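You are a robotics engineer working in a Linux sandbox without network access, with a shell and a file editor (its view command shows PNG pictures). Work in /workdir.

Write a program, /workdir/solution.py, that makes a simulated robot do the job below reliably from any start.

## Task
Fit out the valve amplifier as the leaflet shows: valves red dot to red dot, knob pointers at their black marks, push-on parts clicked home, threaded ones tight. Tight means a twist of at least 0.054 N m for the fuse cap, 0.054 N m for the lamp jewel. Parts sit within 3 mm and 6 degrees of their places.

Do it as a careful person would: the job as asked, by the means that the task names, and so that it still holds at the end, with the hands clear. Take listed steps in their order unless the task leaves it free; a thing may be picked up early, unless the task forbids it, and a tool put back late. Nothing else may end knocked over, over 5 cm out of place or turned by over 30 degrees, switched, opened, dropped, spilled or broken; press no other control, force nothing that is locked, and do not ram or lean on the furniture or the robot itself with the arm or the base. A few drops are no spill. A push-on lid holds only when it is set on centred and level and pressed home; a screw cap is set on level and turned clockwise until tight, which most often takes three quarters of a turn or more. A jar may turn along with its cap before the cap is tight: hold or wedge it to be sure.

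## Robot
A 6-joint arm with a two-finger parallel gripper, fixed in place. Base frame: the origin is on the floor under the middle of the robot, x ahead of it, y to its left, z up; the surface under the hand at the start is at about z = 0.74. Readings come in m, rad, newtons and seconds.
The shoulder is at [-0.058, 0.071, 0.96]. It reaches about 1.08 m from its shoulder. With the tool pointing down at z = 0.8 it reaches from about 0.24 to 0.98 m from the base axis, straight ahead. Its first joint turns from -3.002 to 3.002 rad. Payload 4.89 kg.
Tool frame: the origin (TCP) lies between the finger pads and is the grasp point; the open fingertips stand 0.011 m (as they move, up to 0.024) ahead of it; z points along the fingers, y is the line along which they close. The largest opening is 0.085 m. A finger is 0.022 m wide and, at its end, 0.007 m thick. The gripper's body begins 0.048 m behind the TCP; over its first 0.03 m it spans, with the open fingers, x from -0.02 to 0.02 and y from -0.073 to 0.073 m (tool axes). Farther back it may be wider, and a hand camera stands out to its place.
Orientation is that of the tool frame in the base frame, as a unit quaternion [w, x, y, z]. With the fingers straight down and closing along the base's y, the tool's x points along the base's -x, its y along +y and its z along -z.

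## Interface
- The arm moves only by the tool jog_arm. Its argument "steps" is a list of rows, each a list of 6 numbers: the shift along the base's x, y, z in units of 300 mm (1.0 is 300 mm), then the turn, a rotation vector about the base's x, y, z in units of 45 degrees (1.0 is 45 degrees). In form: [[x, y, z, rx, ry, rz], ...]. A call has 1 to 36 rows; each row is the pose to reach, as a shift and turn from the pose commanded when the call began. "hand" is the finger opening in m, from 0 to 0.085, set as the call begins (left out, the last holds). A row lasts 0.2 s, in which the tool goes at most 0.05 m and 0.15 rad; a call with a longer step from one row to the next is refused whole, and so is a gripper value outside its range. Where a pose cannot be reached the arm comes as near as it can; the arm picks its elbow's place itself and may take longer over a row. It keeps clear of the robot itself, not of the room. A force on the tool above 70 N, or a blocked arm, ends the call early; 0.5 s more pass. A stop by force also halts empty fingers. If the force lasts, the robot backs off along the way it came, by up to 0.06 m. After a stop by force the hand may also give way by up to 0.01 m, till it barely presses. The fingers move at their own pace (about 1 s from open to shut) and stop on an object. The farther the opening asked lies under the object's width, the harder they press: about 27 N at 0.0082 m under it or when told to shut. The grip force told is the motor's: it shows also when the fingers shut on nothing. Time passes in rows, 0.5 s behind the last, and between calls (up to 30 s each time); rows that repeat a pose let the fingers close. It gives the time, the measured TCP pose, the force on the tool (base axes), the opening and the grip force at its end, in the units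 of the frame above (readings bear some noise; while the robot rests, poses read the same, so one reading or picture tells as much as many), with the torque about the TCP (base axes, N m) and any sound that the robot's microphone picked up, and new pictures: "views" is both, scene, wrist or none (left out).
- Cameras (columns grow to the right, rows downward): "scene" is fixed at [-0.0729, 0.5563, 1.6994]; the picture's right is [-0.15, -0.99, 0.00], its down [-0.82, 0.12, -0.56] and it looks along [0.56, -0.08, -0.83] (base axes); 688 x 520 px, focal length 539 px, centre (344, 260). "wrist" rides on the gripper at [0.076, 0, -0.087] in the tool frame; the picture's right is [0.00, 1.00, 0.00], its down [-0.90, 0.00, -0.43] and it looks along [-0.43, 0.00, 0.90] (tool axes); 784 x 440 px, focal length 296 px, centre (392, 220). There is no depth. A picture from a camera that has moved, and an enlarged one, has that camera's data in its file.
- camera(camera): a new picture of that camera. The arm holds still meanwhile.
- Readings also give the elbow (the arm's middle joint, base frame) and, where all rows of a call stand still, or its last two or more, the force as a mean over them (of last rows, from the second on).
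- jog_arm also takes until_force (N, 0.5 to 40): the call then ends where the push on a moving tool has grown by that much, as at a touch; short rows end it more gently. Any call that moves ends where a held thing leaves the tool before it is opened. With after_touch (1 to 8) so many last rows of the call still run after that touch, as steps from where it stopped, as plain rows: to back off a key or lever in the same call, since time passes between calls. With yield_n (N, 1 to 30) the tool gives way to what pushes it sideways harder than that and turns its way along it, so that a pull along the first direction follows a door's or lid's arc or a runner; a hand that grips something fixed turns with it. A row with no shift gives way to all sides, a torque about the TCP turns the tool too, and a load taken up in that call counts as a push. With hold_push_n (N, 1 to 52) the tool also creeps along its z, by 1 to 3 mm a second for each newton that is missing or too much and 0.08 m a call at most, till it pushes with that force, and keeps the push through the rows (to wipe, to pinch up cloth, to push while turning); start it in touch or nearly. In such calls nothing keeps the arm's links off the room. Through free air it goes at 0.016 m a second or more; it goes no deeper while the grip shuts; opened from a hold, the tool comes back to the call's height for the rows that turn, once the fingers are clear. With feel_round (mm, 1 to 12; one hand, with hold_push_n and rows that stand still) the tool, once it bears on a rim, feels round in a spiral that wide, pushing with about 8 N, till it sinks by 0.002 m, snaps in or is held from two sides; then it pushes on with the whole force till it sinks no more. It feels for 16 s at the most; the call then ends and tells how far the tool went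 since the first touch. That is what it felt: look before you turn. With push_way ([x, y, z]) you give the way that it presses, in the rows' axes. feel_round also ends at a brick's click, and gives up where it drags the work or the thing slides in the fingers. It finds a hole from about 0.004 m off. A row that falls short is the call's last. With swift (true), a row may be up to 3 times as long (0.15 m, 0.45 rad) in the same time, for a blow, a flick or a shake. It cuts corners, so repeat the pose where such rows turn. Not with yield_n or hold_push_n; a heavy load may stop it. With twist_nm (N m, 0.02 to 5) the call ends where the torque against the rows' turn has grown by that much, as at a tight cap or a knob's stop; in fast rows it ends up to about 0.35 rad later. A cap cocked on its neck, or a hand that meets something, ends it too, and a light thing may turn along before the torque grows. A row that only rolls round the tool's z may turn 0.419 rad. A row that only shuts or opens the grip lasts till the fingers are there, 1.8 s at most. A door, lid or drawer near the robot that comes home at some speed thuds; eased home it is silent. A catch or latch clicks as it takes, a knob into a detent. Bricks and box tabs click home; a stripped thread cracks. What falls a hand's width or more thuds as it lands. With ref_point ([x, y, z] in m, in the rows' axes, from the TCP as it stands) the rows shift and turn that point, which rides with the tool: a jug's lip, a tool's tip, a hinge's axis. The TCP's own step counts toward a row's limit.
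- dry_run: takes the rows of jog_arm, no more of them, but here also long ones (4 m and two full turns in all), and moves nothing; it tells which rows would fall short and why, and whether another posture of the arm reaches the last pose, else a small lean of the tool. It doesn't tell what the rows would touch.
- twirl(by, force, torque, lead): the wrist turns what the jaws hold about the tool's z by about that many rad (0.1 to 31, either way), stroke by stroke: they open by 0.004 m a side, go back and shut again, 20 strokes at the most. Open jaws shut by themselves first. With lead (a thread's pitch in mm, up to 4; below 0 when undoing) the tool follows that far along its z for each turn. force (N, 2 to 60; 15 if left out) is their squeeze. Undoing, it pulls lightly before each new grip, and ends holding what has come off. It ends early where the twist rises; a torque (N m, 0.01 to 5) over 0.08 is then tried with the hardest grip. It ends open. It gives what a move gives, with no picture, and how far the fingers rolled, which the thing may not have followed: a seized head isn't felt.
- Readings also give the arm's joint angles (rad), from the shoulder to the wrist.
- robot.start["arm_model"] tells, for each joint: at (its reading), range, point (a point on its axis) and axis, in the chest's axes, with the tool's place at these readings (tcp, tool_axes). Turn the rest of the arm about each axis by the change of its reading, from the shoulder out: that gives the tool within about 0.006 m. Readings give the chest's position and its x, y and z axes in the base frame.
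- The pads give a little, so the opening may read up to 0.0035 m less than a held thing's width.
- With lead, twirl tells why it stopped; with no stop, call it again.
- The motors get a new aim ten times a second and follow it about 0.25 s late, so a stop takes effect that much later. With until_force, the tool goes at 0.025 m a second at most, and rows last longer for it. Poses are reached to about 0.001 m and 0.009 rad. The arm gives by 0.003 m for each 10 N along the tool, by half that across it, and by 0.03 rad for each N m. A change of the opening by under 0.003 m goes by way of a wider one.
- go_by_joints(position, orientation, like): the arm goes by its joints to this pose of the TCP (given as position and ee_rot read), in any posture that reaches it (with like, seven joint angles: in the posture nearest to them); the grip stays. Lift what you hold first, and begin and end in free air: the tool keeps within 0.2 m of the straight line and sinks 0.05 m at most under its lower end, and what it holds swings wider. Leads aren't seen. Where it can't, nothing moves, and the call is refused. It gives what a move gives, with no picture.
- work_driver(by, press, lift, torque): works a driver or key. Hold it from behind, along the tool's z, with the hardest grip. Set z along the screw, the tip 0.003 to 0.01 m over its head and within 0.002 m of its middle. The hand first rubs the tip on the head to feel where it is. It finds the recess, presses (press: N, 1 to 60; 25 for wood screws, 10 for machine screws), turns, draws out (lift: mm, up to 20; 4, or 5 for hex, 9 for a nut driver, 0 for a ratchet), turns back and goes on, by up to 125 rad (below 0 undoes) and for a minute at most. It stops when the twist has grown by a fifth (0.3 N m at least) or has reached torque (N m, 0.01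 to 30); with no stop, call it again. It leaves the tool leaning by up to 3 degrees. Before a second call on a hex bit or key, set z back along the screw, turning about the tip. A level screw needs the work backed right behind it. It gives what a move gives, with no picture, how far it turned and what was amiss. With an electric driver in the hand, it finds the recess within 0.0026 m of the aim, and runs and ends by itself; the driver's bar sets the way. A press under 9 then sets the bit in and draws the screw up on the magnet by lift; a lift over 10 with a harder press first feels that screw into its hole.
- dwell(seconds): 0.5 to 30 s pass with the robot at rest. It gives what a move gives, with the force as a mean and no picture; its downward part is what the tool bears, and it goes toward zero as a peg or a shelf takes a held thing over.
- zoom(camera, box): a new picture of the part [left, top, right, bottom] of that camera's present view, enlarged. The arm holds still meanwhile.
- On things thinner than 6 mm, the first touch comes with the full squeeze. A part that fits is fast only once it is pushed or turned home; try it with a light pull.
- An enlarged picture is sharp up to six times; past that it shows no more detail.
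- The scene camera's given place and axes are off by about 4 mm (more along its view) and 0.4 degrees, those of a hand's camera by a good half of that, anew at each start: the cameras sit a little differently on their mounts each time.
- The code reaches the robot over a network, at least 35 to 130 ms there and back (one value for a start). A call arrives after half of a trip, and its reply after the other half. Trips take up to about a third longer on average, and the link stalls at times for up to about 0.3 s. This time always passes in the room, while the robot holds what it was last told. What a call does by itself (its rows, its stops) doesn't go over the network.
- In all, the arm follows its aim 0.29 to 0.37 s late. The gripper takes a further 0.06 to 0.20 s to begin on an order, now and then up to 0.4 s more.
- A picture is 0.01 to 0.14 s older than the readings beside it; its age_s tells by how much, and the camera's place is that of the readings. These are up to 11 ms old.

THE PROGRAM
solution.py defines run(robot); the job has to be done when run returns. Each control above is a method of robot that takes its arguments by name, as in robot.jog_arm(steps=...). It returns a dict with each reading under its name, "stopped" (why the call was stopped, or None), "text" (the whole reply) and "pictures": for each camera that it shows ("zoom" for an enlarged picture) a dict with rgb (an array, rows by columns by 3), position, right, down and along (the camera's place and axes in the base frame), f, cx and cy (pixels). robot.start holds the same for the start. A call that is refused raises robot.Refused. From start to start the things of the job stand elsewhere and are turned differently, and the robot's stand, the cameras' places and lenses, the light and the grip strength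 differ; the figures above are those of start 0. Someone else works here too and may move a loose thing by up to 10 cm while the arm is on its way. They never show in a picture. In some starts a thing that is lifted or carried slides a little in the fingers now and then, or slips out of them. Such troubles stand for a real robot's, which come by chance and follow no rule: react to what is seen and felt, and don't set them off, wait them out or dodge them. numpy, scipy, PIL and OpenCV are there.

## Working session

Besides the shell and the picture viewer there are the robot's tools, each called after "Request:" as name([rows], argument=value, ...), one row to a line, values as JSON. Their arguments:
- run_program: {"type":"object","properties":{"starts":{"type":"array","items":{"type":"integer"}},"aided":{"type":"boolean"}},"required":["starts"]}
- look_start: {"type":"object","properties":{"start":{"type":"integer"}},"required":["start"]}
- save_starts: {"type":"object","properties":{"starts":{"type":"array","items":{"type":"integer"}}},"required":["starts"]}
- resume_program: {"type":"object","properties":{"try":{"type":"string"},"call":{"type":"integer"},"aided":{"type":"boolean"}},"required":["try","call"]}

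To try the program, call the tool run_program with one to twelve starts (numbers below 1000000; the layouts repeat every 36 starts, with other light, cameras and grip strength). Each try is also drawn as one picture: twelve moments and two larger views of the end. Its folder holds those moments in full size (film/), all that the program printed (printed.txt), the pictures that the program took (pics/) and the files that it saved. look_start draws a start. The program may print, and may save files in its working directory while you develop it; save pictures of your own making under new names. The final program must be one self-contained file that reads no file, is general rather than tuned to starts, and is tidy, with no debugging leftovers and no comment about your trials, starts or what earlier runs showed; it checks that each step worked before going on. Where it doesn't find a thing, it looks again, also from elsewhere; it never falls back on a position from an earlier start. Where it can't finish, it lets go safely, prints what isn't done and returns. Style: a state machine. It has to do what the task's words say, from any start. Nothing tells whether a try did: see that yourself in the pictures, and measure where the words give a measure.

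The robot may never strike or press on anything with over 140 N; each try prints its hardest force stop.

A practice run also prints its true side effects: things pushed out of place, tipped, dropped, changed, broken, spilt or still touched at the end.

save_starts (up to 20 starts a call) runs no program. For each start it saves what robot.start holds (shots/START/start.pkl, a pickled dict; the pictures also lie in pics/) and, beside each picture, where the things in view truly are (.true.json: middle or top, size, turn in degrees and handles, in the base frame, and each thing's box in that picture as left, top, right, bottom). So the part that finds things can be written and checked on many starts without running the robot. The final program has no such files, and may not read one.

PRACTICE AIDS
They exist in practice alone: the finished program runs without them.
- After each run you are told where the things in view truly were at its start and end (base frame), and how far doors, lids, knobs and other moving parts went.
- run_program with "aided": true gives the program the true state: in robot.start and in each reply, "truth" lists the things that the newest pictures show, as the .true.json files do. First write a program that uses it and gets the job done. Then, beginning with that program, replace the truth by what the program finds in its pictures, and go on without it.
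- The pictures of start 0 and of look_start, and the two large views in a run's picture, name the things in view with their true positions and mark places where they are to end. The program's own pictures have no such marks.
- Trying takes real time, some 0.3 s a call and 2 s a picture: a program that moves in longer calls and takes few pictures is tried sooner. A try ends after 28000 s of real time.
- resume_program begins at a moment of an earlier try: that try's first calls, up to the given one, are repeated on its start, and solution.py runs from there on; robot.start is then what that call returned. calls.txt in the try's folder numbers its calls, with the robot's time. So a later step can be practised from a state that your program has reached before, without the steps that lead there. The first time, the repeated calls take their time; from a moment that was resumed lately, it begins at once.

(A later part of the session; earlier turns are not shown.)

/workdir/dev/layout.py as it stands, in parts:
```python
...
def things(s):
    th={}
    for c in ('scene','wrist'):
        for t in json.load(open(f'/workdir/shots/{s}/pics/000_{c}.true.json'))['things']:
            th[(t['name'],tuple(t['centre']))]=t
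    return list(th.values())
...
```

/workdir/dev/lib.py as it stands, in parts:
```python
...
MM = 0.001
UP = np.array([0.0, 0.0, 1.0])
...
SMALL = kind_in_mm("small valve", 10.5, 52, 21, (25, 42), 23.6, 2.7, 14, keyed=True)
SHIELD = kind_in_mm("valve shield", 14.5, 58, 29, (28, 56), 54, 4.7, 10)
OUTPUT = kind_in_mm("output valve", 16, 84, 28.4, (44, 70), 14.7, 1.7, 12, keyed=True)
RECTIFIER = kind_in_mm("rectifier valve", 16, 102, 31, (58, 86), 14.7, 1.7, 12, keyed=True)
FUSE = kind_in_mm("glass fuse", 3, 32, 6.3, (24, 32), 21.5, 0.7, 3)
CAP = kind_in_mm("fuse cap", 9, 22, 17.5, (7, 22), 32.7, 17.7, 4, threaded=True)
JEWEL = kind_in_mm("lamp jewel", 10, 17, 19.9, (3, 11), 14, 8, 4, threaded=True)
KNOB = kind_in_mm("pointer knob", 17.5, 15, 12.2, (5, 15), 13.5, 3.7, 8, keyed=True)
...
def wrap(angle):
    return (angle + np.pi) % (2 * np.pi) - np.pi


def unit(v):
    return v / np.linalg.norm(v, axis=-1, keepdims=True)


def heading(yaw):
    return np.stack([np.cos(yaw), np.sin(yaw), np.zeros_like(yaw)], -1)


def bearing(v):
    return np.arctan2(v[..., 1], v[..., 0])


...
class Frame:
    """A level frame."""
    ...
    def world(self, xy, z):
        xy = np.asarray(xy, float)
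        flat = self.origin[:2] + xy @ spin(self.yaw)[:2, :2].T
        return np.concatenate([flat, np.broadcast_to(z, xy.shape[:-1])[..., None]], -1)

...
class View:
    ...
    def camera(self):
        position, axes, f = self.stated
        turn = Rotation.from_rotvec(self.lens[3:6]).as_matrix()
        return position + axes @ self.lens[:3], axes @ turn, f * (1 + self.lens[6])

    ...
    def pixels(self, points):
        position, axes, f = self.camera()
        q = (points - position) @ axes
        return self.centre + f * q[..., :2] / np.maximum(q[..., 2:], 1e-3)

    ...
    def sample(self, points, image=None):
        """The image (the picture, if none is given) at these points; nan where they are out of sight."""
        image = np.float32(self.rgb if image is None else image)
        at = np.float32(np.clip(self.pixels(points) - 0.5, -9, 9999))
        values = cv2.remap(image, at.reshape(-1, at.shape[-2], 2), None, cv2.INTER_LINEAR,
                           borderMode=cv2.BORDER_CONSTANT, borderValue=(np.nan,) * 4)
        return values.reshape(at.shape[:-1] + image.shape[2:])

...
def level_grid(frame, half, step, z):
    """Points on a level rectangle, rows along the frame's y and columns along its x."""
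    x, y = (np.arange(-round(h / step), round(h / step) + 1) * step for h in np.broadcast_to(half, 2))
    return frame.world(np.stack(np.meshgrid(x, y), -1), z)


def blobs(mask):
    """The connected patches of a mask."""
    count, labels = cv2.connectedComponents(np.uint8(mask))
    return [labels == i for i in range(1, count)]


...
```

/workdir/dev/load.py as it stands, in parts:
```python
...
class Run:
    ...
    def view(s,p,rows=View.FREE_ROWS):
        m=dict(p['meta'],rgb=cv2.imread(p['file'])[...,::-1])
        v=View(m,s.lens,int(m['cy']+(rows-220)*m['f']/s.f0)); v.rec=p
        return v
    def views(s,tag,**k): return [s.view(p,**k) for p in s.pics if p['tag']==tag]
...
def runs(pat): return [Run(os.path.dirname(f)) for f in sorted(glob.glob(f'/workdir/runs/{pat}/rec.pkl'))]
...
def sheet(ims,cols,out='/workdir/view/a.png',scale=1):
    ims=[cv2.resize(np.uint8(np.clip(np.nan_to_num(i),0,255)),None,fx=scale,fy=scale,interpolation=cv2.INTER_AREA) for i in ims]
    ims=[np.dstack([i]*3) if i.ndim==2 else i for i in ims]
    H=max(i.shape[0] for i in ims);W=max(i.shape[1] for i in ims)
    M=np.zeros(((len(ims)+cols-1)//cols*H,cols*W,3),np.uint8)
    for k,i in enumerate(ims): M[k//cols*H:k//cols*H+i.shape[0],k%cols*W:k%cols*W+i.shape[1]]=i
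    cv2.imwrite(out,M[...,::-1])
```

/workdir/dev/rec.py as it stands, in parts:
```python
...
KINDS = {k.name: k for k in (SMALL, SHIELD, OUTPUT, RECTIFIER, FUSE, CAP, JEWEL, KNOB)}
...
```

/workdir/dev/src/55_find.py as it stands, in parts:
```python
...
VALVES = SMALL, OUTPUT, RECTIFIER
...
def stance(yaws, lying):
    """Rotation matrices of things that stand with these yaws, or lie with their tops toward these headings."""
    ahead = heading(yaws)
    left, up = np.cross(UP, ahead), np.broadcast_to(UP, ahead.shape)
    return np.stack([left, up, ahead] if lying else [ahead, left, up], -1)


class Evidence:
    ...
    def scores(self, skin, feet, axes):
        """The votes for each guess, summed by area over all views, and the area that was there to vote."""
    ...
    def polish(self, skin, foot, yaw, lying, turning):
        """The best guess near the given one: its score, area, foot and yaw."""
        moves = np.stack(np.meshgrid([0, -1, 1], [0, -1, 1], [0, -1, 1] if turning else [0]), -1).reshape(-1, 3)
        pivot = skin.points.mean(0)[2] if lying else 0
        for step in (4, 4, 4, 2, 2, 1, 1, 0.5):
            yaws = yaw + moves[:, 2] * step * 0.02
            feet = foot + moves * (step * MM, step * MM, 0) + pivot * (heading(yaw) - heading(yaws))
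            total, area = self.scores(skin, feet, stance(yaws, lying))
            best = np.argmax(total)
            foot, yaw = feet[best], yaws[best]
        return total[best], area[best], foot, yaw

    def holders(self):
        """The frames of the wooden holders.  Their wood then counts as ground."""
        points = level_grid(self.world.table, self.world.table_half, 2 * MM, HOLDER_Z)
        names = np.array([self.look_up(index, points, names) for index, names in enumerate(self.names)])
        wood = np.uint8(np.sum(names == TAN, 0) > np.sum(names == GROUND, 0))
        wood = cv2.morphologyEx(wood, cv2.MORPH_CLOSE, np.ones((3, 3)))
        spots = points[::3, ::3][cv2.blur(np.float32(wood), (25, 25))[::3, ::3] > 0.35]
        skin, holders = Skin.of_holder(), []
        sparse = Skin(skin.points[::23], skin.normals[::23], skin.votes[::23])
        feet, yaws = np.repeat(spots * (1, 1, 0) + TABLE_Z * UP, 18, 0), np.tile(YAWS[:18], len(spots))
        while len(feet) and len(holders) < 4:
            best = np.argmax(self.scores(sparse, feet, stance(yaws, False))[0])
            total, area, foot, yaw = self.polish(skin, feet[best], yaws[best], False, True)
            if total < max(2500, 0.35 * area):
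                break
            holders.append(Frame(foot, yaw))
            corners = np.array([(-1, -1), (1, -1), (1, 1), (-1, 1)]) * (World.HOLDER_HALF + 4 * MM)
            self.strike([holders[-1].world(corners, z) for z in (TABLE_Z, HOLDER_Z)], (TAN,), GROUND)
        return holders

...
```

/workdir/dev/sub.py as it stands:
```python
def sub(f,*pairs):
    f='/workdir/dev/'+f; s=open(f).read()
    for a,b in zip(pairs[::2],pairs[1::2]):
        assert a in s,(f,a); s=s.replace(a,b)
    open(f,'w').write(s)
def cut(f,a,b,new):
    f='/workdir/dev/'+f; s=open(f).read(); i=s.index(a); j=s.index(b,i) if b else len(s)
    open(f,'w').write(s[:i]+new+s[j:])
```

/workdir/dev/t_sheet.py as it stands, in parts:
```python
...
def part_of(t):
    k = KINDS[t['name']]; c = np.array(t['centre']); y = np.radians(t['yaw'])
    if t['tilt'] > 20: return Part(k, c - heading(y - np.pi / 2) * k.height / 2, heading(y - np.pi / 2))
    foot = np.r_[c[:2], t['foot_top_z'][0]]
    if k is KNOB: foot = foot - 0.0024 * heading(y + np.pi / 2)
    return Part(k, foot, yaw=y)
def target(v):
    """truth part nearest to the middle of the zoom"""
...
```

View /workdir/view/a.png

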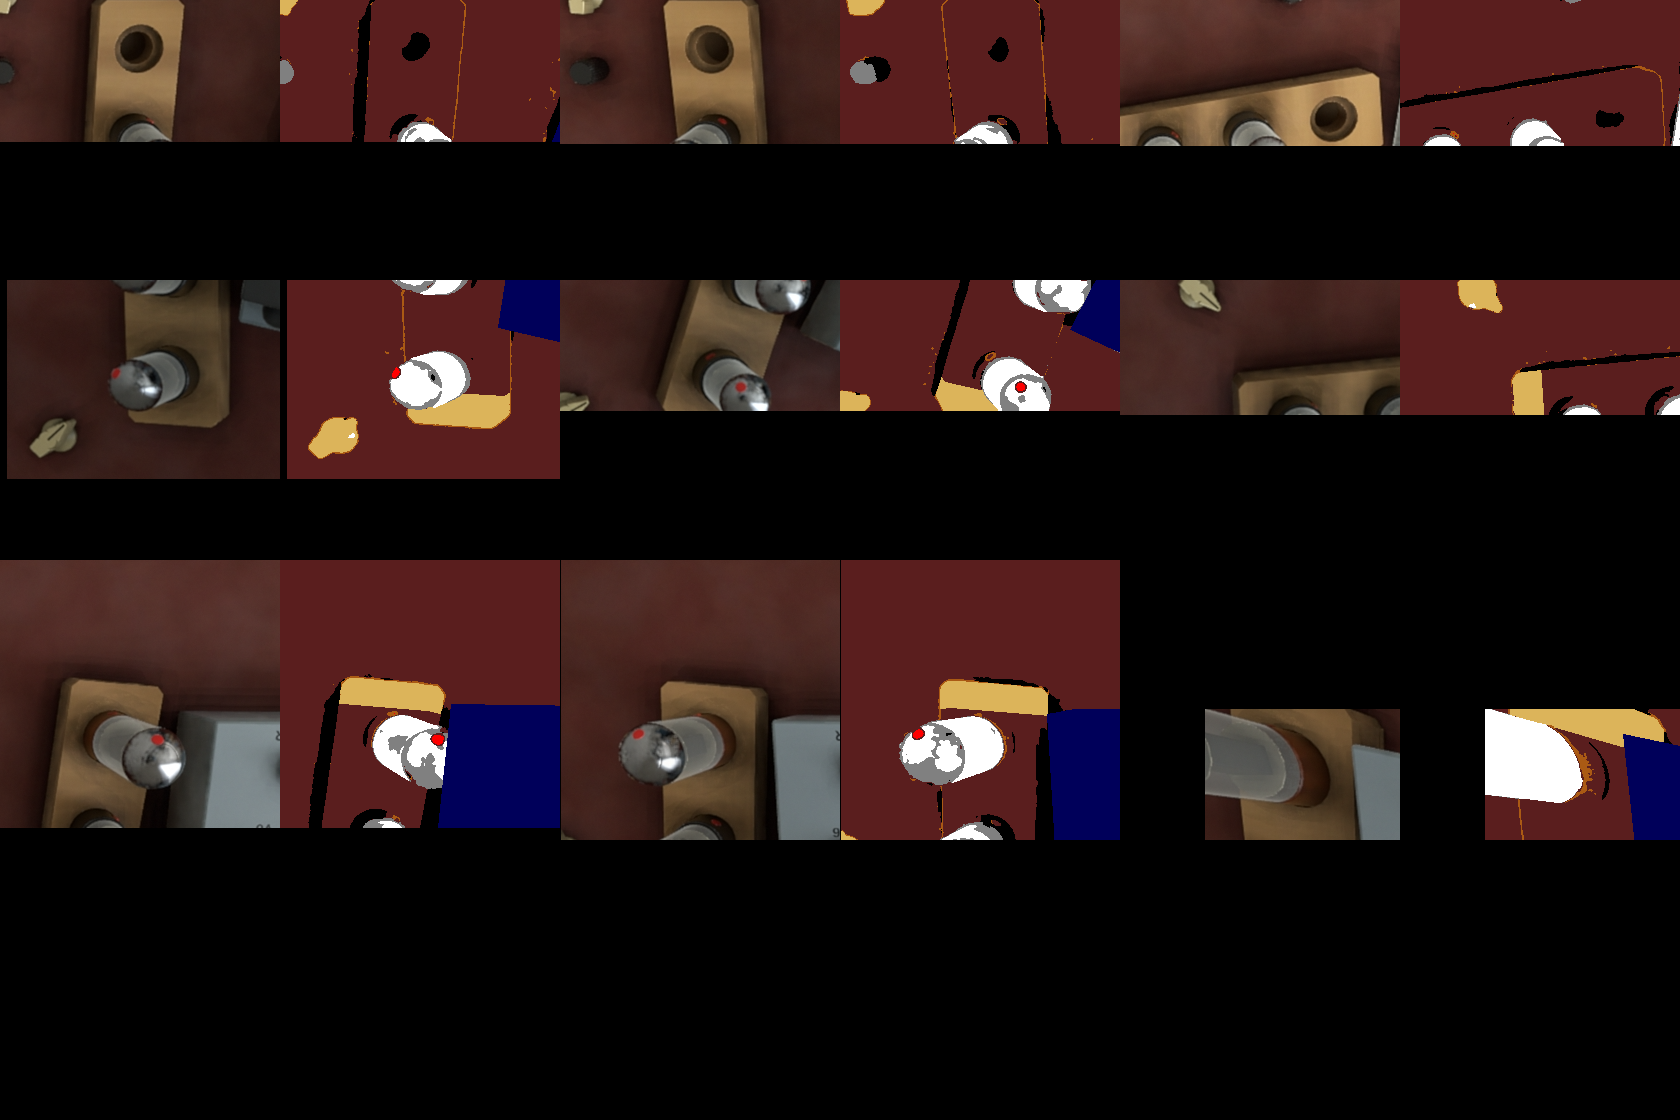

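```bash
cd /workdir/dev; python3 - <<'EOF'
from sub import *
cut('src/55_find.py',"        for step in (4, 4, 4, 2, 2, 1, 1, 0.5):","        return total[best], area[best], foot, yaw","""        step = 4
        for _ in range(30):
            yaws = yaw + moves[:, 2] * step * 0.015
            feet = foot + moves * (step * MM, step * MM, 0) + pivot * (heading(yaw) - heading(yaws))
            total, area = self.scores(skin, feet, stance(yaws, lying))
            best = np.argmax(total)
            foot, yaw, step = feet[best], yaws[best], step if best else step / 2
            if step < 0.5:
                break
""")
sub('src/55_find.py',"points[::3, ::3][cv2.blur(np.float32(wood), (25, 25))[::3, ::3] > 0.35]","points[::4, ::4][cv2.blur(np.float32(wood), (25, 25))[::4, ::4] > 0.35]")
EOF
cat > src/60_measure.py <<'EOF'


# ---------------------------------------------------------------------------------------------------------------------
# Measuring an upright part from close by: its outlines are matched with the picture's edges.

def ring(z, radius):
    """An outline: its height, and points with their normals as complex numbers, in mm."""
    normals = np.exp(1j * np.linspace(0, 2 * np.pi, 30 + int(12 * radius), endpoint=False))
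    return z, radius * normals, normals


def strokes(z, *ends):
    """An outline of straight strokes, and of their mirror images in the part's y axis."""
    points = [np.linspace(a, b, int(2 * abs(b - a)) + 1) for a, b in ends]
    normals = np.concatenate([np.full(len(p), 1j * (b - a) / abs(b - a)) for p, (a, b) in zip(points, ends)])
    points = np.concatenate(points)
    return z, np.r_[points, -points.conj()], np.r_[normals, -normals.conj()]


OUTLINES = {
    SMALL: [ring(44.5, 10.35), ring(53, 1.75), ring(53, 1.2)],
    OUTPUT: [ring(72.5, 14.15)],
    RECTIFIER: [ring(90.5, 15.6)],
    SHIELD: [ring(58, 5.9), ring(58, 12.95), ring(57, 14.2)],
    FUSE: [ring(31.5, 3.05)],
    CAP: [ring(22, 7.7), ring(21.5, 8.3)],
    JEWEL: [ring(11, 9.5), ring(11, 7.8)],
    KNOB: [ring(2.5, 10.95), strokes(15, (0.8 + 0j, 0.8 + 15.8j), (0j, 0.8 + 0j), (15.8j, 0.8 + 15.8j)),
           strokes(14.5, (-13j, 4 - 13j), (4.5 - 12.5j, 5.2 - 5j), (5 + 5j, 1.4 + 16j))]}
DOME_DOTS = {SMALL: (7.7 * MM, 49.8 * MM), OUTPUT: (10 * MM, 80.8 * MM), RECTIFIER: (11.7 * MM, 98.3 * MM)}  # radius, height
FINE = 0.1 * MM


def edge_field(view, middle, z, half):
    """Edges on a level patch, as complex numbers whose angle is twice the edge's normal."""
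    patch = view.sample(level_grid(Frame(middle, 0), half, FINE, z))
    smooth = cv2.GaussianBlur(np.log(patch + 12), (0, 0), 1.5)
    slope = np.gradient(smooth, axis=1) + 1j * np.gradient(smooth, axis=0)
    field = np.nan_to_num(np.mean(slope ** 2, 2))
    return field / (abs(field) + 0.012 ** 2) ** 0.85 * 0.1 ** -0.3


def match_outlines(view, kind, foot, yaws, search):
    """The foot (within search of the given one) and the yaw that fit the edges best, and how well: 0 to about 1."""
    reach, room = int(round((kind.radius + 2 * MM) / FINE)), int(round(search / FINE))
    fields = [edge_field(view, foot, foot[2] + z * MM, (reach + room) * FINE) for z, _, _ in OUTLINES[kind]]
    best = -np.inf, foot, 0.0
    for yaw in yaws:
        score = 0
        for field, (_, points, normals) in zip(fields, OUTLINES[kind]):
            kernel, at = np.zeros((2 * reach + 1,) * 2, complex), points * np.exp(1j * yaw) * MM / FINE
            np.add.at(kernel, (reach + np.int32(at.imag.round()), reach + np.int32(at.real.round())),
                      (normals * np.exp(1j * yaw)) ** 2)
            score += cv2.matchTemplate(np.float32(np.dstack([field.real, field.imag])),
                                       np.float32(np.dstack([kernel.real, kernel.imag])), cv2.TM_CCORR)
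        score = cv2.GaussianBlur(score, (0, 0), 0.8) / sum(len(points) for _, points, _ in OUTLINES[kind])
        row, column = np.unravel_index(np.argmax(score), score.shape)
        if score[row, column] > best[0]:
            best = score[row, column], foot + np.array([column - room, row - room, 0]) * FINE, yaw
    return best[1], best[2], best[0]


def redness(rgb):
    red, green, blue = np.moveaxis(np.nan_to_num(rgb), -1, 0)
    return np.log(red + 12) - np.log(np.maximum(green, blue) + 12)


def dome_dot_yaw(view, kind, foot):
    """The yaw of an upright valve from the red dot on its dome, or None."""
    radius, height = DOME_DOTS[kind]
    points = level_grid(Frame(foot, 0), radius + 4 * MM, FINE, foot[2] + height)
    off = abs(np.linalg.norm((points - foot)[..., :2], axis=-1) - radius)
    rgb = np.nan_to_num(view.sample(points))
    red = cv2.GaussianBlur(rgb[..., 0] - 1.6 * rgb[..., 1:].max(-1), (0, 0), 1.5)
    core = cv2.GaussianBlur(red, (0, 0), 8) * (off < 1 * MM)
    peak = np.unravel_index(np.argmax(core), core.shape)
    dot = (red > 0.4 * core[peak]) & (np.linalg.norm(points - points[peak], axis=-1) < 4.5 * MM)
    if core[peak] < 12 or not 12 < dot.sum() * (FINE / MM) ** 2 < 32:
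        return None
    return wrap(bearing(points[dot].mean(0) - foot) + np.pi / 2)


def pointer_yaw(view, foot):
    """The rough yaw of a knob: the way in which a dark line runs between light flanks."""
    yaws = np.radians(np.arange(0, 360, 3))
    best = -np.inf, foot, 0.0
    for shift in level_grid(Frame(np.zeros(3), 0), 3 * MM, 0.75 * MM, 0).reshape(-1, 3):
        middle = foot + shift + KNOB.height * UP + np.linspace(1.5, 11, 12)[:, None, None] * MM * heading(yaws + np.pi / 2)
        line, left, right, tail = (np.nan_to_num(view.sample(points, view.rgb[..., 1])).mean(0) for points in (
            middle, middle + 1.7 * MM * heading(yaws), middle - 1.7 * MM * heading(yaws),
            middle - 12.5 * MM * heading(yaws + np.pi / 2)))
        score = np.minimum(np.minimum(left, right), tail) - line
        if score.max() > best[0]:
            best = score.max(), foot + shift, yaws[np.argmax(score)]
    return best[1:]


def measure_upright(view, kind, foot, search):
    """(foot, yaw, quality) of an upright part within search of foot.  The yaw is None where it should but doesn't show."""
    if kind is KNOB:
        foot, yaw = pointer_yaw(view, foot)
        foot, yaw, _ = match_outlines(view, kind, foot, yaw + np.radians(np.arange(-9, 10, 1.5)), 2.5 * MM)
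        return match_outlines(view, kind, foot, yaw + np.radians(np.arange(-1.2, 1.3, 0.4)), 0.5 * MM)
    foot, yaw, quality = match_outlines(view, kind, foot, [0.0], search)
    return foot, dome_dot_yaw(view, kind, foot) if kind in VALVES else yaw, quality
EOF
cat > t_meas.py <<'EOF'
from t_sheet import *
import time,collections
tag=sys.argv[1]; res=collections.defaultdict(list); rng=np.random.default_rng(0); want=sys.argv[3].split(',') if len(sys.argv)>3 else ['']
ims=[]
for r in runs(sys.argv[2]):
    for v in r.views(tag):
        p=target(v)
        if not p or not p.upright or not any(w in p.kind.name for w in want): continue
        t0=time.time(); foot,yaw,q=measure_upright(v,p.kind,p.foot+np.r_[rng.uniform(-2,2,2),0]*MM,5*MM); dt=time.time()-t0
        _,_,q0=measure_upright(v,p.kind,p.foot+heading(rng.uniform(0,7))*(p.kind.radius+6*MM),5*MM)
        e=(foot-p.foot)[:2]/MM; dy=np.nan if yaw is None else np.degrees(wrap(yaw-p.yaw))*p.kind.keyed
        ob=np.degrees(np.arccos(unit(v.position-p.foot)[2]))
        res[p.kind.name].append((*e,dy,q,q0,dt,ob))
        if (abs(e).max()>1.3 or not abs(dy)<2.5) and len(ims)<20:
            print(r.path[-3:],v.rec['n'],p.kind.name,e.round(1),round(dy,1),round(q,2),round(ob))
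            im=v.rgb.copy()
            for z,pts,_ in OUTLINES[p.kind]:
                for u in v.pixels(Frame(foot,yaw or 0).world(np.c_[pts.real,pts.imag][::3]*MM,foot[2]+z*MM)): cv2.circle(im,tuple(np.int32(u)),1,(0,255,0),-1)
            u=v.pixels(foot+p.kind.height*UP).astype(int); ims.append(np.pad(im,((200,200),(200,200),(0,0)))[u[1]+40:u[1]+360,u[0]+40:u[0]+360])
np.set_printoptions(precision=2,suppress=True,linewidth=200)
for k,x in res.items():
    x=np.array(x); print(f'{k:16s}',len(x),'xy rms',np.sqrt((x[:,:2]**2).mean()).round(2),'max',abs(x[:,:2]).max().round(1),'yaw',np.nanmean(x[:,2]).round(2),np.nanstd(x[:,2]).round(2),np.nanmax(abs(x[:,2])).round(1),np.isnan(x[:,2]).sum(),'q',np.percentile(x[:,3],[0,10,50]),'q0',np.percentile(x[:,4],[50,90,100]),'t',x[:,5].mean().round(2),'ob',np.percentile(x[:,6],[50,100]))
if ims: sheet(ims,5)
EOF
python3 t_meas.py close '014*'
```

```text
109 250 output valve [-0.5  1.4] -0.1 0.67 0
112 359 fuse cap [1.5 0.7] -0.0 0.26 1
121 450 fuse cap [-1.3  0.2] 0.0 0.31 2
121 611 pointer knob [-1.4  0.2] 0.5 0.99 1
121 630 pointer knob [-1.5 -0. ] -0.6 0.96 0
140 372 fuse cap [1.8 0.1] -0.0 0.28 1
140 590 pointer knob [-0.1 -1.3] 0.5 1.06 1
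140 635 pointer knob [ 0.7 -1.4] -0.2 1.06 0
small valve      35 xy rms 0.5 max 1.1 yaw 0.11 0.62 1.5 0 q [0.72 0.81 0.88] q0 [0.06 0.09 0.14] t 0.23 ob [0.61 1.36]
valve shield     33 xy rms 0.49 max 1.2 yaw 0.0 0.0 0.0 0 q [0.99 1.04 1.09] q0 [0.04 0.05 0.05] t 0.29 ob [0.53 1.16]
output valve     20 xy rms 0.53 max 1.4 yaw -0.28 0.33 0.9 0 q [0.63 0.67 0.83] q0 [0.06 0.16 0.2 ] t 0.17 ob [0.55 1.36]
rectifier valve  8 xy rms 0.35 max 0.6 yaw -0.14 0.53 0.9 0 q [0.7  0.72 0.86] q0 [0.07 0.13 0.15] t 0.19 ob [0.51 1.03]
glass fuse       10 xy rms 0.45 max 0.9 yaw 0.0 0.0 0.0 0 q [1.11 1.12 1.15] q0 [0.11 0.14 0.16] t 0.02 ob [0.68 1.52]
fuse cap         11 xy rms 0.88 max 1.8 yaw 0.0 0.0 0.0 0 q [0.23 0.25 0.3 ] q0 [0.04 0.06 0.06] t 0.12 ob [0.74 1.53]
lamp jewel       9 xy rms 0.43 max 0.9 yaw 0.0 0.0 0.0 0 q [0.75 0.75 0.79] q0 [0.06 0.07 0.08] t 0.14 ob [0.65 1.07]
pointer knob     34 xy rms 0.64 max 1.5 yaw 0.04 0.37 0.8 0 q [0.96 0.98 1.02] q0 [0.08 0.1  0.11] t 2.36 ob [0.66 1.28]
```

```bash
cd /workdir/dev; cat > t_sys.py <<'EOF'
from t_sheet import *
np.set_printoptions(precision=2,suppress=True,linewidth=200)
for r in runs('014*'):
    E=[];C=[];D=[]; last=None
    for v in [r.view(p) for p in r.pics if p['tag'] in('close','oblique')]:
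        p=target(v)
        if not p or not p.upright or p.kind not in(SMALL,SHIELD,FUSE,JEWEL,OUTPUT): continue
        foot,yaw,q=measure_upright(v,p.kind,p.foot,3*MM); e=(foot-p.foot)/MM
        if v.rec['tag']=='close':
            E.append(e[:2]); C.append((e@v.camera()[1])[:2]); last=(p,foot)
        elif last and p.kind in(SHIELD,JEWEL) and np.linalg.norm(last[0].foot-p.foot)<.002:
            away=unit((foot-v.position)*[1,1,0]); d=(foot-last[1])/MM; D.append((d@away,d@np.cross(UP,away)))
    print(r.path[-3:],len(E),'world mean',np.mean(E,0),'sd',np.std(E,0),'cam mean',np.mean(C,0),'sd',np.std(C,0),'obl-nadir',np.array(D).round(2).tolist())
EOF
python3 t_sys.py
```

```text
109 10 world mean [-0.02  0.88] sd [0.3  0.27] cam mean [ 0.41 -0.47] sd [0.54 0.47] obl-nadir [[-0.68, 0.19], [-0.5, 0.03], [-0.37, 0.15], [-1.2, -0.01]]
112 10 world mean [ 0.23 -0.2 ] sd [0.2  0.28] cam mean [-0.21 -0.05] sd [0.31 0.25] obl-nadir [[-0.22, 0.06], [-0.49, -0.1], [-0.56, -0.43], [-0.92, 0.1]]
115 6 world mean [0.67 0.07] sd [0.26 0.34] cam mean [-0.27 -0.22] sd [0.38 0.59] obl-nadir [[-0.33, 0.14], [-0.6, 0.29], [-0.63, 0.01]]
116 1 world mean [0.3 0. ] sd [0. 0.] cam mean [-0.26 -0.14] sd [0. 0.] obl-nadir []
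117 10 world mean [ 0.05 -0.63] sd [0.31 0.22] cam mean [ 0.51 -0.14] sd [0.24 0.44] obl-nadir [[-0.27, 0.17], [-0.48, 0.12], [-0.37, 0.14], [-0.79, -0.14]]
121 11 world mean [-0.38  0.06] sd [0.31 0.16] cam mean [-0.23 -0.04] sd [0.28 0.36] obl-nadir [[-0.57, 0.22], [-0.2, 0.04], [-0.1, 0.02], [-1.25, 0.06]]
123 10 world mean [ 0.38 -0.13] sd [0.36 0.23] cam mean [0.31 0.1 ] sd [0.45 0.16] obl-nadir [[-0.41, -0.12], [-0.3, 0.28], [-0.7, -0.02], [-1.01, 0.36]]
125 10 world mean [ 0.17 -0.31] sd [0.3  0.23] cam mean [-0.15  0.13] sd [0.33 0.33] obl-nadir [[-0.28, 0.1], [-0.2, 0.03], [-0.4, -0.2], [-1.17, -0.3]]
130 10 world mean [-0.26 -0.34] sd [0.27 0.15] cam mean [ 0.18 -0.15] sd [0.28 0.37] obl-nadir [[-0.56, -0.06], [-0.39, -0.21], [-0.41, -0.06], [-0.75, -0.28]]
138 10 world mean [0.03 0.54] sd [0.18 0.38] cam mean [0.21 0.16] sd [0.51 0.37] obl-nadir [[-0.5, 0.04], [-0.19, 0.12], [-0.64, 0.0], [-1.34, -0.09]]
140 10 world mean [ 0.75 -0.36] sd [0.28 0.21] cam mean [-0.26  0.24] sd [0.53 0.62] obl-nadir [[-0.28, -0.03], [-0.45, -0.22], [-0.38, -0.16], [-0.84, 0.08]]
142 9 world mean [ 0.12 -0.7 ] sd [0.34 0.29] cam mean [-0.41 -0.54] sd [0.35 0.3 ] obl-nadir [[-0.43, -0.11], [-0.41, 0.03], [-0.2, -0.09]]
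```

```bash
cd /workdir/dev
cat > t_cap.py <<'EOF'
from t_sheet import *
import lib
np.set_printoptions(precision=2,suppress=True,linewidth=200)
bias={'109':(-.02,.88),'112':(.23,-.2),'115':(.67,.07),'116':(.3,0),'117':(.05,-.63),'121':(-.38,.06),'123':(.38,-.13),'125':(.17,-.31),'130':(-.26,-.34),'138':(.03,.54),'140':(.75,-.36),'142':(.12,-.7)}
if __name__=='__main__':
  D=[(r,v,target(v)) for r in runs('014*') for v in r.views('close')+r.views('oblique')]; D=[d for d in D if d[2] and d[2].kind is CAP]
  for sig in(1.5,3,4.5):
    def ef(view, middle, z, half):
        patch = view.sample(level_grid(Frame(middle, 0), half, FINE, z))
        smooth = cv2.GaussianBlur(np.log(patch + 12), (0, 0), sig)
        slope = np.gradient(smooth, axis=1) + 1j * np.gradient(smooth, axis=0)
        field = np.nan_to_num(np.mean(slope ** 2, 2))
        return field / (abs(field) + 0.012 ** 2) ** 0.85 * 0.1 ** -0.3
    lib.edge_field=ef
    for rad in(7.3,7.7,8.1):
        OUTLINES[CAP]=[ring(22,rad)]; x=[]
        for r,v,p in D:
            f,_,q=measure_upright(v,CAP,p.foot,4*MM); x.append((*((f-p.foot)[:2]/MM-bias[r.path[-3:]]),q,v.rec['tag']=='close'))
        x=np.array(x); c=x[:,3]>0; print(sig,rad,np.sqrt((x[c,:2]**2).mean()).round(2),abs(x[c,:2]).max().round(2),np.percentile(x[c,2],[0,50]),'obl',np.sqrt((x[~c,:2]**2).mean()).round(2),np.percentile(x[~c,2],[0,50]))
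EOF
python3 t_cap.py; python3 t_meas.py fitted '014*' small,output,rect,knob,shield,fuse,jewel
```

```text
1.5 7.3 0.33 0.68 [0.42 0.45] obl 0.5 [0.28 0.48]
1.5 7.7 0.34 0.68 [0.34 0.46] obl 0.44 [0.23 0.43]
1.5 8.1 0.62 1.0 [0.31 0.4 ] obl 0.68 [0.15 0.29]
3 7.3 0.34 0.68 [0.56 0.6 ] obl 0.49 [0.3  0.57]
3 7.7 0.34 0.68 [0.5  0.59] obl 0.52 [0.27 0.49]
3 8.1 0.7 1.23 [0.41 0.51] obl 0.75 [0.2  0.38]
4.5 7.3 0.34 0.68 [0.56 0.6 ] obl 0.47 [0.28 0.57]
4.5 7.7 0.34 0.68 [0.54 0.6 ] obl 0.51 [0.29 0.54]
4.5 8.1 0.63 1.23 [0.46 0.52] obl 0.78 [0.25 0.42]
109 196 valve shield [0.2 1.3] 0.0 0.87 1
121 207 valve shield [-1.3  0.3] -0.0 0.87 1
140 612 pointer knob [ 1.6 -0. ] 0.4 0.91 1
small valve      33 xy rms 0.54 max 1.2 yaw 0.2 0.53 1.2 0 q [0.7  0.73 0.83] q0 [0.05 0.13 0.16] t 0.23 ob [0.6  1.48]
valve shield     31 xy rms 0.56 max 1.3 yaw 0.0 0.0 0.0 0 q [0.81 0.82 0.88] q0 [0.06 0.08 0.1 ] t 0.27 ob [0.58 1.14]
output valve     20 xy rms 0.5 max 1.2 yaw -0.16 0.57 1.3 0 q [0.58 0.64 0.77] q0 [0.08 0.12 0.14] t 0.15 ob [0.47 1.4 ]
rectifier valve  8 xy rms 0.55 max 0.9 yaw -0.06 0.43 0.8 0 q [0.7  0.75 0.98] q0 [0.09 0.13 0.14] t 0.2 ob [0.44 0.89]
glass fuse       9 xy rms 0.51 max 1.0 yaw 0.0 0.0 0.0 0 q [0.88 0.94 1.13] q0 [0.19 0.34 0.42] t 0.03 ob [0.62 1.05]
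fuse cap         9 xy rms 0.61 max 1.3 yaw 0.0 0.0 0.0 0 q [0.26 0.27 0.33] q0 [0.08 0.19 0.19] t 0.11 ob [0.47 1.3 ]
lamp jewel       9 xy rms 0.47 max 0.9 yaw 0.0 0.0 0.0 0 q [0.56 0.58 0.62] q0 [0.06 0.2  0.22] t 0.13 ob [0.66 1.16]
pointer knob     27 xy rms 0.6 max 1.6 yaw 0.06 0.35 0.6 0 q [0.84 0.85 0.87] q0 [0.08 0.16 0.18] t 2.33 ob [0.76 1.71]
```

View /workdir/view/a.png

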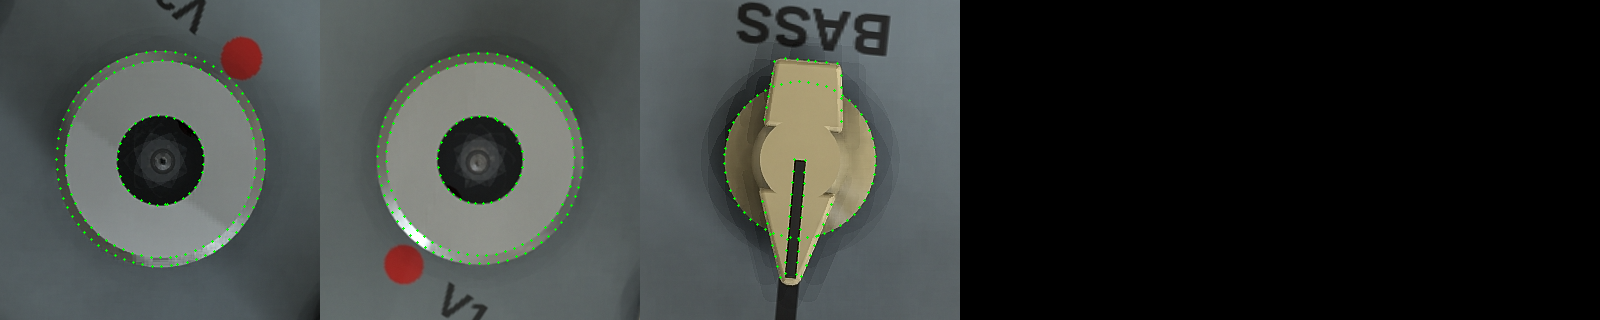

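```bash
cd /workdir/dev; python3 - <<'EOF'
from sub import *
sub('src/60_measure.py',"CAP: [ring(22, 7.7), ring(21.5, 8.3)],","CAP: [ring(22, 7.45)],")
from t_sheet import *
r=runs('014_start121')[0]; ims=[]
for p in r.pics:
    if 332<=p['n']<=341: ims.append(r.view(p,rows=440).rgb); print(p['n'],p['tag'],p['tool']['position'])
sheet(ims,3,scale=.75)
print([(t['name'],t['centre'],t['yaw']) for t in r.things() if np.hypot(t['centre'][0]-.45,t['centre'][1]-.53)<.17])
EOF
grep -v -E "^(things|after trouble|chassis)" ../runs/014_start121/log.txt | grep -A8 "snap trouble in tool \[6.1" | cut -c1-220
```

```text
332 close [0.4864, 0.5771, 0.8553]
333 lying [0.4864, 0.5771, 0.8553]
335 oblique [0.4562, 0.5405, 0.8568]
337 before [0.4255, 0.5397, 0.8182]
339 trouble [0.4255, 0.5403, 0.7831]
340 trouble [0.4255, 0.5403, 0.7831]
[('output valve', [0.449, 0.665, 0.788], -30.0), ('rectifier valve', [0.451, 0.533, 0.756], -102.0), ('pointer knob', [0.541, 0.564, 0.748], 175.0), ('fuse cap', [0.542, 0.621, 0.751], -169.0), ('lamp jewel', [0.521, 0.475, 0.749], -3.0), ('valve holder', [0.449, 0.665, 0.753], 0.0)]
snap trouble in tool [6.1, 1.8, 37.4] relyaw 90 tilt 90 [0.74, 0.772] w 0.041 [0.451, 0.533, 0.756]
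STATE survey rectifier valve t 630.0 call 341
STATE choose rectifier valve t 659.0 call 361
STATE check_chassis rectifier valve t 659.0 call 361
STATE measure rectifier valve t 659.0 call 361
truth {'name': 'rectifier valve', 'centre': [0.451, 0.533, 0.756], 'size': [0.032, 0.032, 0.102], 'yaw': -102.0, 'tilt': 90, 'foot_top_z': [0.74, 0.772]}
lying ends [[96.58200073242188, 56.51639938354492, 39.72529983520508], [91.65280151367188, 92.51570129394531, 87.19409942626953]]
STATE plan rectifier valve t 664.1 call 366
TROUBLE there is no room to grip the rectifier valve
```

View /workdir/view/a.png

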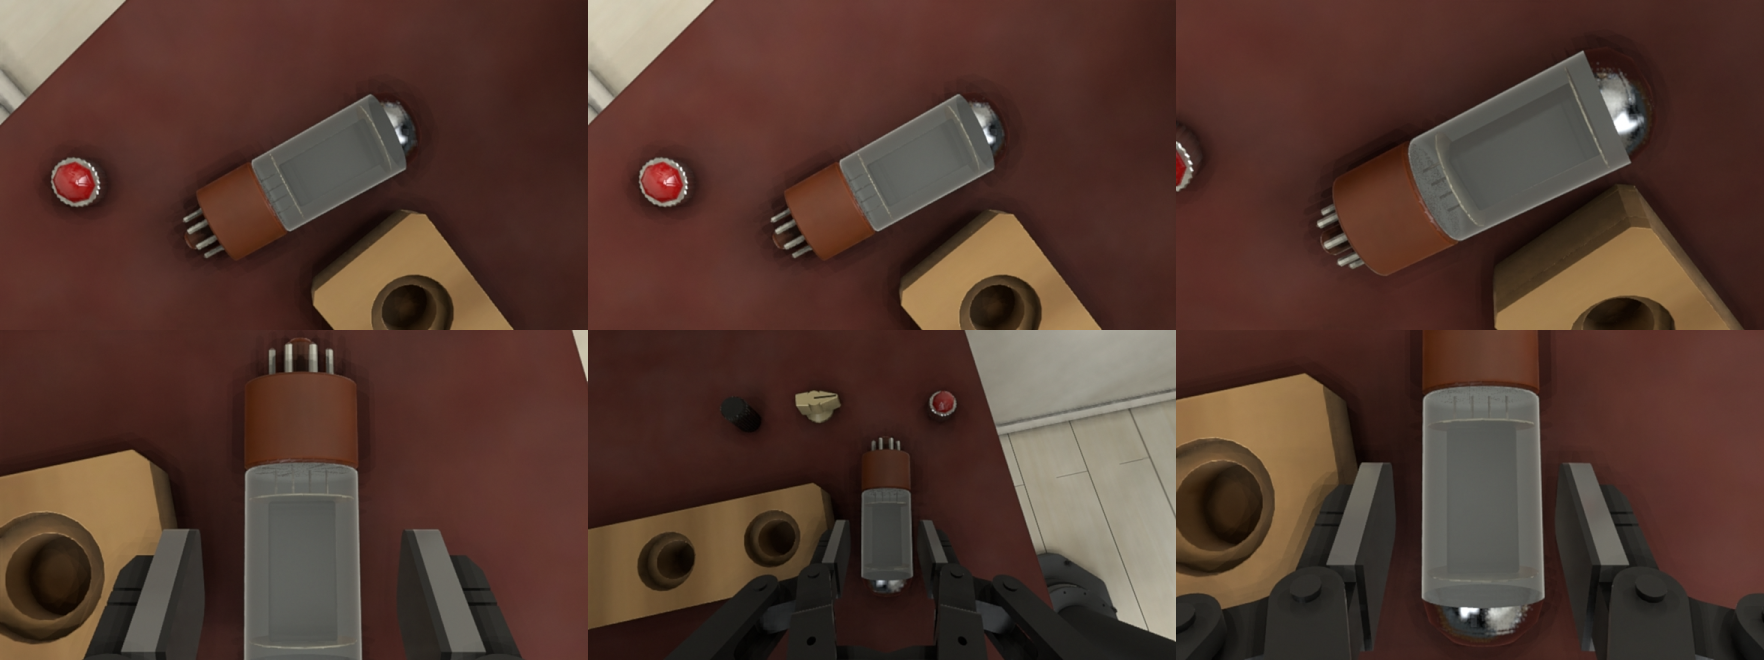

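```bash
cd /workdir/dev; cat >> src/60_measure.py <<'EOF'


def held_yaw(view, kind, foot, yaw, hand_yaw):
    """The yaw of an upright valve in the hand from its red dot, allowing for a slide; None if the dot doesn't tell."""
    radius, height = DOME_DOTS[kind]

    def dot(x):
        return foot + x[1] * heading(hand_yaw) + (height + x[2]) * UP + radius * heading(x[0] - np.pi / 2)

    expected = dot((yaw, 0, 0))
    sight = unit(expected - view.position)
    across = unit(np.cross(sight, heading(hand_yaw + np.pi / 2)))
    ticks = np.arange(-90, 91)[:, None] * FINE
    points = expected + ticks[:, None] * across + ticks * np.cross(sight, across)
    red = cv2.GaussianBlur(redness(view.sample(points)), (0, 0), 1.5)
    core = cv2.GaussianBlur(red, (0, 0), 6)
    level = min(0.85, 0.5 + 0.25 * core[20:-20, 20:-20].max())
    for blob in sorted(blobs(red > level), key=lambda blob: -core[blob].max()):
        if 10 < blob.sum() * (FINE / MM) ** 2 < 34 and not (blob[[0, -1]].any() or blob[:, [0, -1]].any()):
            pixel = view.pixels(points[blob].mean(0))
            scale = view.camera()[2] / np.linalg.norm(expected - view.position) * 0.1 * MM
            fit = least_squares(lambda x: np.r_[(view.pixels(dot(x)) - pixel) / scale, (x[0] - yaw) / 0.3,
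                                                x[1] / (0.8 * MM), x[2] / (3 * MM)], (yaw, 0, 0), x_scale=(0.1, MM, MM))
            doubt = np.sqrt(np.linalg.inv(fit.jac.T @ fit.jac)[0, 0])
            return fit.x[0], doubt, fit.x[1:], blob.sum() * 0.01, core[blob].max()
    return None
EOF
cat > t_held.py <<'EOF'
from t_cap import *
rows=[]
for r in runs('014*'):
    b=np.r_[bias[r.path[-3:]],0]*MM; last=None
    for p in r.pics:
        if p['tag'] not in('gripped','carried'): continue
        c=[t for t in p['truth'] if t['name'] in KINDS]
        if not c: continue
        t=min(c,key=lambda t:np.linalg.norm(np.array(t['centre'])-p['tool']['position'])); q=part_of(t)
        if q.kind not in VALVES or not q.upright: continue
        w,x,y,z=p['tool']['ee_rot']; A=Rotation.from_quat([x,y,z,w]).as_matrix(); hy=bearing(A[:,1])-np.pi/2; tilt=np.arctan2(A[:,2]@heading(hy),-A[2,2])
        f=q.foot+b; f=f-A[:,1]*(A[:,1]@(f-p['tool']['position']))
        res=held_yaw(r.view(p,rows=440),q.kind,f,q.yaw+0.05,hy); az=np.degrees(wrap(hy-q.yaw-np.pi/2))
        rows.append((az,r.path[-3:],p['tag'][:4],q.kind.name[:4],round(np.degrees(tilt)),None if res is None else (np.round([np.degrees(wrap(res[0]-q.yaw)),np.degrees(res[1]),*(res[2]/MM),res[3],res[4]],1).tolist())))
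for x in sorted(rows,key=lambda x:(x[3],x[0])): print(round(x[0]),*x[1:],end=' | ' if x[2]=='grip' else '\n')
EOF
python3 t_held.py
```

```text
-100 112 carr outp 16 None
-100 112 grip outp 16 None | -60 117 carr outp 8 [-3.4, 1.3, -0.0, -0.8, 11.0, 0.9]
-60 142 grip outp 8 [0.3, 1.4, -0.1, -1.6, 17.5, 1.2] | -60 117 grip outp 8 [3.7, 1.7, -0.0, -0.7, 15.3, 1.0] | -60 130 carr outp 8 [-2.7, 1.7, 0.0, 0.2, 14.1, 1.0]
-60 130 grip outp 8 [1.3, 1.9, -0.0, -0.3, 15.7, 1.1] | -56 142 carr outp 8 [4.7, 1.5, -0.1, -1.3, 15.4, 1.0]
-20 140 carr outp 0 [2.6, 0.7, -0.1, -1.1, 22.4, 1.2]
-20 121 carr outp 0 [1.8, 0.6, -0.1, -0.7, 21.1, 1.0]
-20 140 grip outp 0 [-2.4, 0.7, -0.0, -0.4, 23.5, 1.2] | -20 109 carr outp 0 [-3.6, 0.6, 0.1, 0.8, 23.0, 1.2]
-20 123 grip outp 0 [-0.5, 0.7, -0.0, -0.1, 21.9, 1.2] | -20 109 grip outp 0 [-1.6, 0.6, -0.0, -0.3, 22.8, 1.2] | -20 123 carr outp 0 [-3.0, 0.7, -0.1, -1.4, 22.1, 1.1]
-20 121 grip outp 0 [-4.1, 0.6, -0.0, -0.3, 21.8, 1.2] | -20 142 grip outp 0 [4.0, 0.6, -0.1, -1.0, 21.8, 1.2] | -19 142 carr outp 0 [5.3, 0.6, -0.1, -1.3, 21.0, 1.1]
-10 138 carr outp 0 [-4.1, 0.6, 0.0, 0.3, 22.9, 1.2]
-10 138 grip outp 0 [-4.3, 0.6, -0.0, -0.2, 22.7, 1.2] | 0 125 grip outp 0 [-3.2, 0.6, -0.0, -0.5, 23.2, 1.2] | 0 125 carr outp 0 [0.2, 0.6, 0.0, 0.3, 22.9, 1.2]
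20 117 carr outp 0 [-3.7, 0.8, -0.1, -0.6, 22.8, 1.1]
20 112 grip outp 0 [3.3, 0.6, -0.0, -0.4, 21.9, 1.0] | 20 117 grip outp 0 [0.4, 0.7, -0.0, -0.4, 22.1, 1.1] | 20 130 carr outp 0 [-3.2, 0.6, -0.1, -0.7, 21.4, 1.2]
20 112 carr outp 0 [2.2, 0.6, -0.0, -0.5, 22.0, 1.1]
20 130 grip outp 0 [1.3, 0.6, -0.0, -0.4, 22.6, 1.1] | 50 140 grip outp 0 [3.4, 1.1, -0.0, -0.3, 19.2, 1.1] | 50 121 carr outp 0 [-2.2, 1.5, -0.1, -0.8, 17.6, 1.2]
50 125 carr outp 0 [-2.4, 1.3, -0.0, -0.0, 18.6, 1.1]
50 140 carr outp 0 [6.3, 1.1, 0.0, 0.2, 19.3, 1.0]
50 125 grip outp 0 [-2.1, 1.3, -0.1, -0.9, 19.1, 1.1] | 50 121 grip outp 0 [-5.3, 1.7, -0.2, -1.6, 19.7, 1.1] | 130 138 carr outp 0 None
130 138 grip outp 0 None | 130 123 grip outp 1 None | 130 109 carr outp 0 None
130 123 carr outp 0 None
130 109 grip outp 0 None | -180 142 carr rect 44 None
-120 130 carr rect 16 None
-120 130 grip rect 16 None | -60 142 carr rect 23 None
-60 142 grip rect 23 None | -40 109 carr rect 0 [-1.7, 0.8, 0.1, 0.8, 21.2, 1.3]
-40 109 grip rect 0 [-3.8, 0.9, 0.2, 1.7, 11.5, 0.9] | 0 123 carr rect -45 [-2.4, 0.5, 0.4, -1.8, 12.6, 1.2]
40 125 grip rect 0 [-5.5, 0.9, -0.1, -0.8, 21.6, 1.3] | 40 117 carr rect 0 [2.2, 1.0, 0.0, 0.5, 20.8, 1.1]
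40 112 grip rect 0 [6.7, 0.6, -0.0, -0.3, 19.7, 1.0] | 40 138 carr rect 0 [5.1, 0.7, 0.1, 1.0, 19.8, 1.1]
40 125 carr rect 0 [0.4, 0.8, 0.0, 0.5, 19.0, 1.1]
40 117 grip rect 0 [-2.5, 1.1, -0.1, -0.8, 20.1, 1.1] | 40 123 carr rect 0 [1.3, 0.8, 0.1, 1.1, 16.1, 1.0]
40 138 grip rect 0 [4.0, 0.7, 0.1, 0.8, 20.4, 1.1] | 40 123 grip rect 0 [1.5, 0.8, 0.1, 0.7, 20.4, 1.1] | 40 112 carr rect 0 [1.0, 0.7, -0.0, -0.4, 19.9, 1.1]
119 109 carr rect 45 None
175 125 carr rect 62 None
-180 117 grip smal 0 None | -179 117 carr smal 0 None
-91 125 carr smal 0 [21.1, 2.0, -0.2, -4.7, 14.4, 1.3]
-90 130 carr smal 0 None
-90 117 carr smal 0 [10.8, 3.2, -0.2, -3.1, 11.1, 1.0]
-90 112 grip smal 0 [25.0, 2.0, -0.2, -4.5, 12.9, 1.2] | -90 109 carr smal 0 [11.2, 3.2, -0.1, -2.2, 14.8, 1.3]
-90 112 carr smal 0 None
-90 109 grip smal 0 [7.8, 3.9, -0.1, -2.7, 15.8, 1.3] | -90 138 carr smal 0 [16.2, 2.6, -0.2, -3.9, 14.4, 1.3]
-90 130 grip smal 0 [13.7, 2.8, -0.1, -2.7, 14.7, 1.4] | -90 138 grip smal 0 [17.1, 2.5, -0.2, -3.8, 14.2, 1.2] | -90 138 grip smal 0 [16.8, 2.6, -0.2, -3.9, 14.2, 1.4] | -90 125 grip smal 0 [-1.8, 10.2, -0.1, -0.6, 11.7, 1.2] | -90 140 grip smal 0 [10.7, 3.3, -0.1, -2.7, 13.3, 1.1] | -90 142 grip smal 0 [-2.6, 13.2, -1.2, -0.2, 14.2, 1.2] | -90 123 grip smal 0 [23.6, 1.9, -0.2, -4.4, 14.8, 1.3] | -90 117 grip smal 0 [-2.8, 13.2, -0.3, -0.6, 10.8, 1.3] | -89 138 carr smal 0 [19.0, 2.5, -0.2, -4.2, 14.1, 1.3]
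-89 142 carr smal 0 [-1.6, 13.2, -0.8, -0.2, 12.4, 1.0]
-79 121 carr smal 0 [-5.2, 3.6, 0.0, 0.1, 12.2, 1.0]
-79 121 grip smal 0 None | -78 123 carr smal 0 [-26.2, 1.6, 0.4, 3.7, 11.0, 0.9]
-74 140 carr smal 0 [-10.8, 2.4, 0.1, 0.5, 17.2, 1.3]
-60 142 carr smal 0 [4.4, 2.0, -0.1, -1.4, 17.1, 1.0]
-60 140 carr smal 0 [-6.0, 1.7, 0.1, 0.5, 19.2, 1.2]
-60 140 grip smal 0 None | -60 142 grip smal 0 [-5.9, 1.4, -0.0, -0.4, 20.6, 1.3] | -55 109 carr smal 0 [-1.9, 1.5, -0.0, -0.5, 20.8, 1.2]
-50 109 grip smal 0 None | -40 115 grip smal 0 [-7.3, 1.1, 0.1, 0.5, 21.1, 1.1] | -40 130 carr smal 0 [-4.9, 1.1, -0.0, -0.5, 20.2, 1.1]
-40 115 carr smal 0 [-3.9, 1.1, -0.0, -0.4, 19.9, 1.0]
-40 130 grip smal 0 [-8.9, 1.0, 0.0, -0.2, 11.7, 0.9] | -40 125 grip smal 0 [-7.0, 1.0, 0.0, 0.3, 23.8, 1.4] | -40 125 carr smal 0 [-6.0, 1.0, 0.0, -0.1, 21.8, 1.2]
-40 117 grip smal 0 [3.0, 1.0, -0.1, -1.0, 22.3, 1.2] | -40 109 carr smal 0 [-3.8, 1.0, 0.1, 0.5, 22.1, 1.2]
-40 117 carr smal 0 [-9.8, 0.9, -0.0, -0.2, 22.0, 1.2]
-39 109 grip smal 0 [-9.3, 0.9, 0.1, 0.6, 21.5, 1.2] | -33 125 carr smal 0 [-6.2, 0.9, -0.0, -0.4, 22.2, 1.2]
-31 138 carr smal 0 [-7.0, 1.0, -0.0, -0.3, 22.4, 1.2]
-30 138 grip smal 0 [2.9, 1.1, -0.1, -1.1, 19.8, 0.9] | -30 125 grip smal 0 [0.5, 1.0, 0.0, 0.3, 22.1, 1.2] | -20 121 carr smal 0 [1.3, 0.8, -0.0, -0.5, 21.9, 0.9]
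-20 121 grip smal 0 [3.2, 0.8, -0.0, -0.2, 23.2, 1.2] | -10 112 carr smal 0 [1.4, 0.8, -0.1, -1.1, 22.5, 1.1]
-10 112 grip smal 0 [-0.0, 0.8, -0.0, -0.4, 22.7, 1.2] | 10 142 grip smal 0 [5.6, 0.8, -0.0, -0.2, 20.7, 1.1] | 11 142 carr smal 0 [5.9, 0.8, 0.0, 0.0, 21.4, 1.2]
13 115 carr smal 0 [-0.3, 0.8, 0.0, 0.4, 22.3, 0.9]
20 115 grip smal 0 [-3.9, 0.9, -0.0, -0.2, 14.8, 0.9] | 39 116 grip smal 0 [-5.9, 1.4, -0.1, -1.0, 20.4, 1.2] | 40 116 carr smal 0 [7.4, 1.1, 0.0, 0.1, 11.4, 0.8]
40 140 grip smal 0 [9.0, 0.9, 0.0, 0.4, 20.2, 1.1] | 40 140 carr smal 0 [11.1, 0.9, -0.0, -0.1, 19.2, 0.9]
40 130 carr smal 0 [-3.3, 1.1, -0.0, -0.0, 20.3, 1.1]
40 130 grip smal 0 [-4.0, 1.1, -0.1, -0.9, 20.9, 1.1] | 70 121 grip smal 8 [-0.3, 3.5, -0.1, -0.9, 16.2, 1.3] | 75 121 carr smal 8 [-8.1, 13.5, -1.1, -0.8, 14.0, 1.1]
110 115 grip smal 16 None | 111 115 carr smal 16 None
124 115 carr smal 45 None
130 123 carr smal 8 None
130 123 grip smal 8 None | 150 123 carr smal 0 None
150 123 grip smal 0 None | 170 112 carr smal 16 None
170 112 grip smal 16 None | 
```

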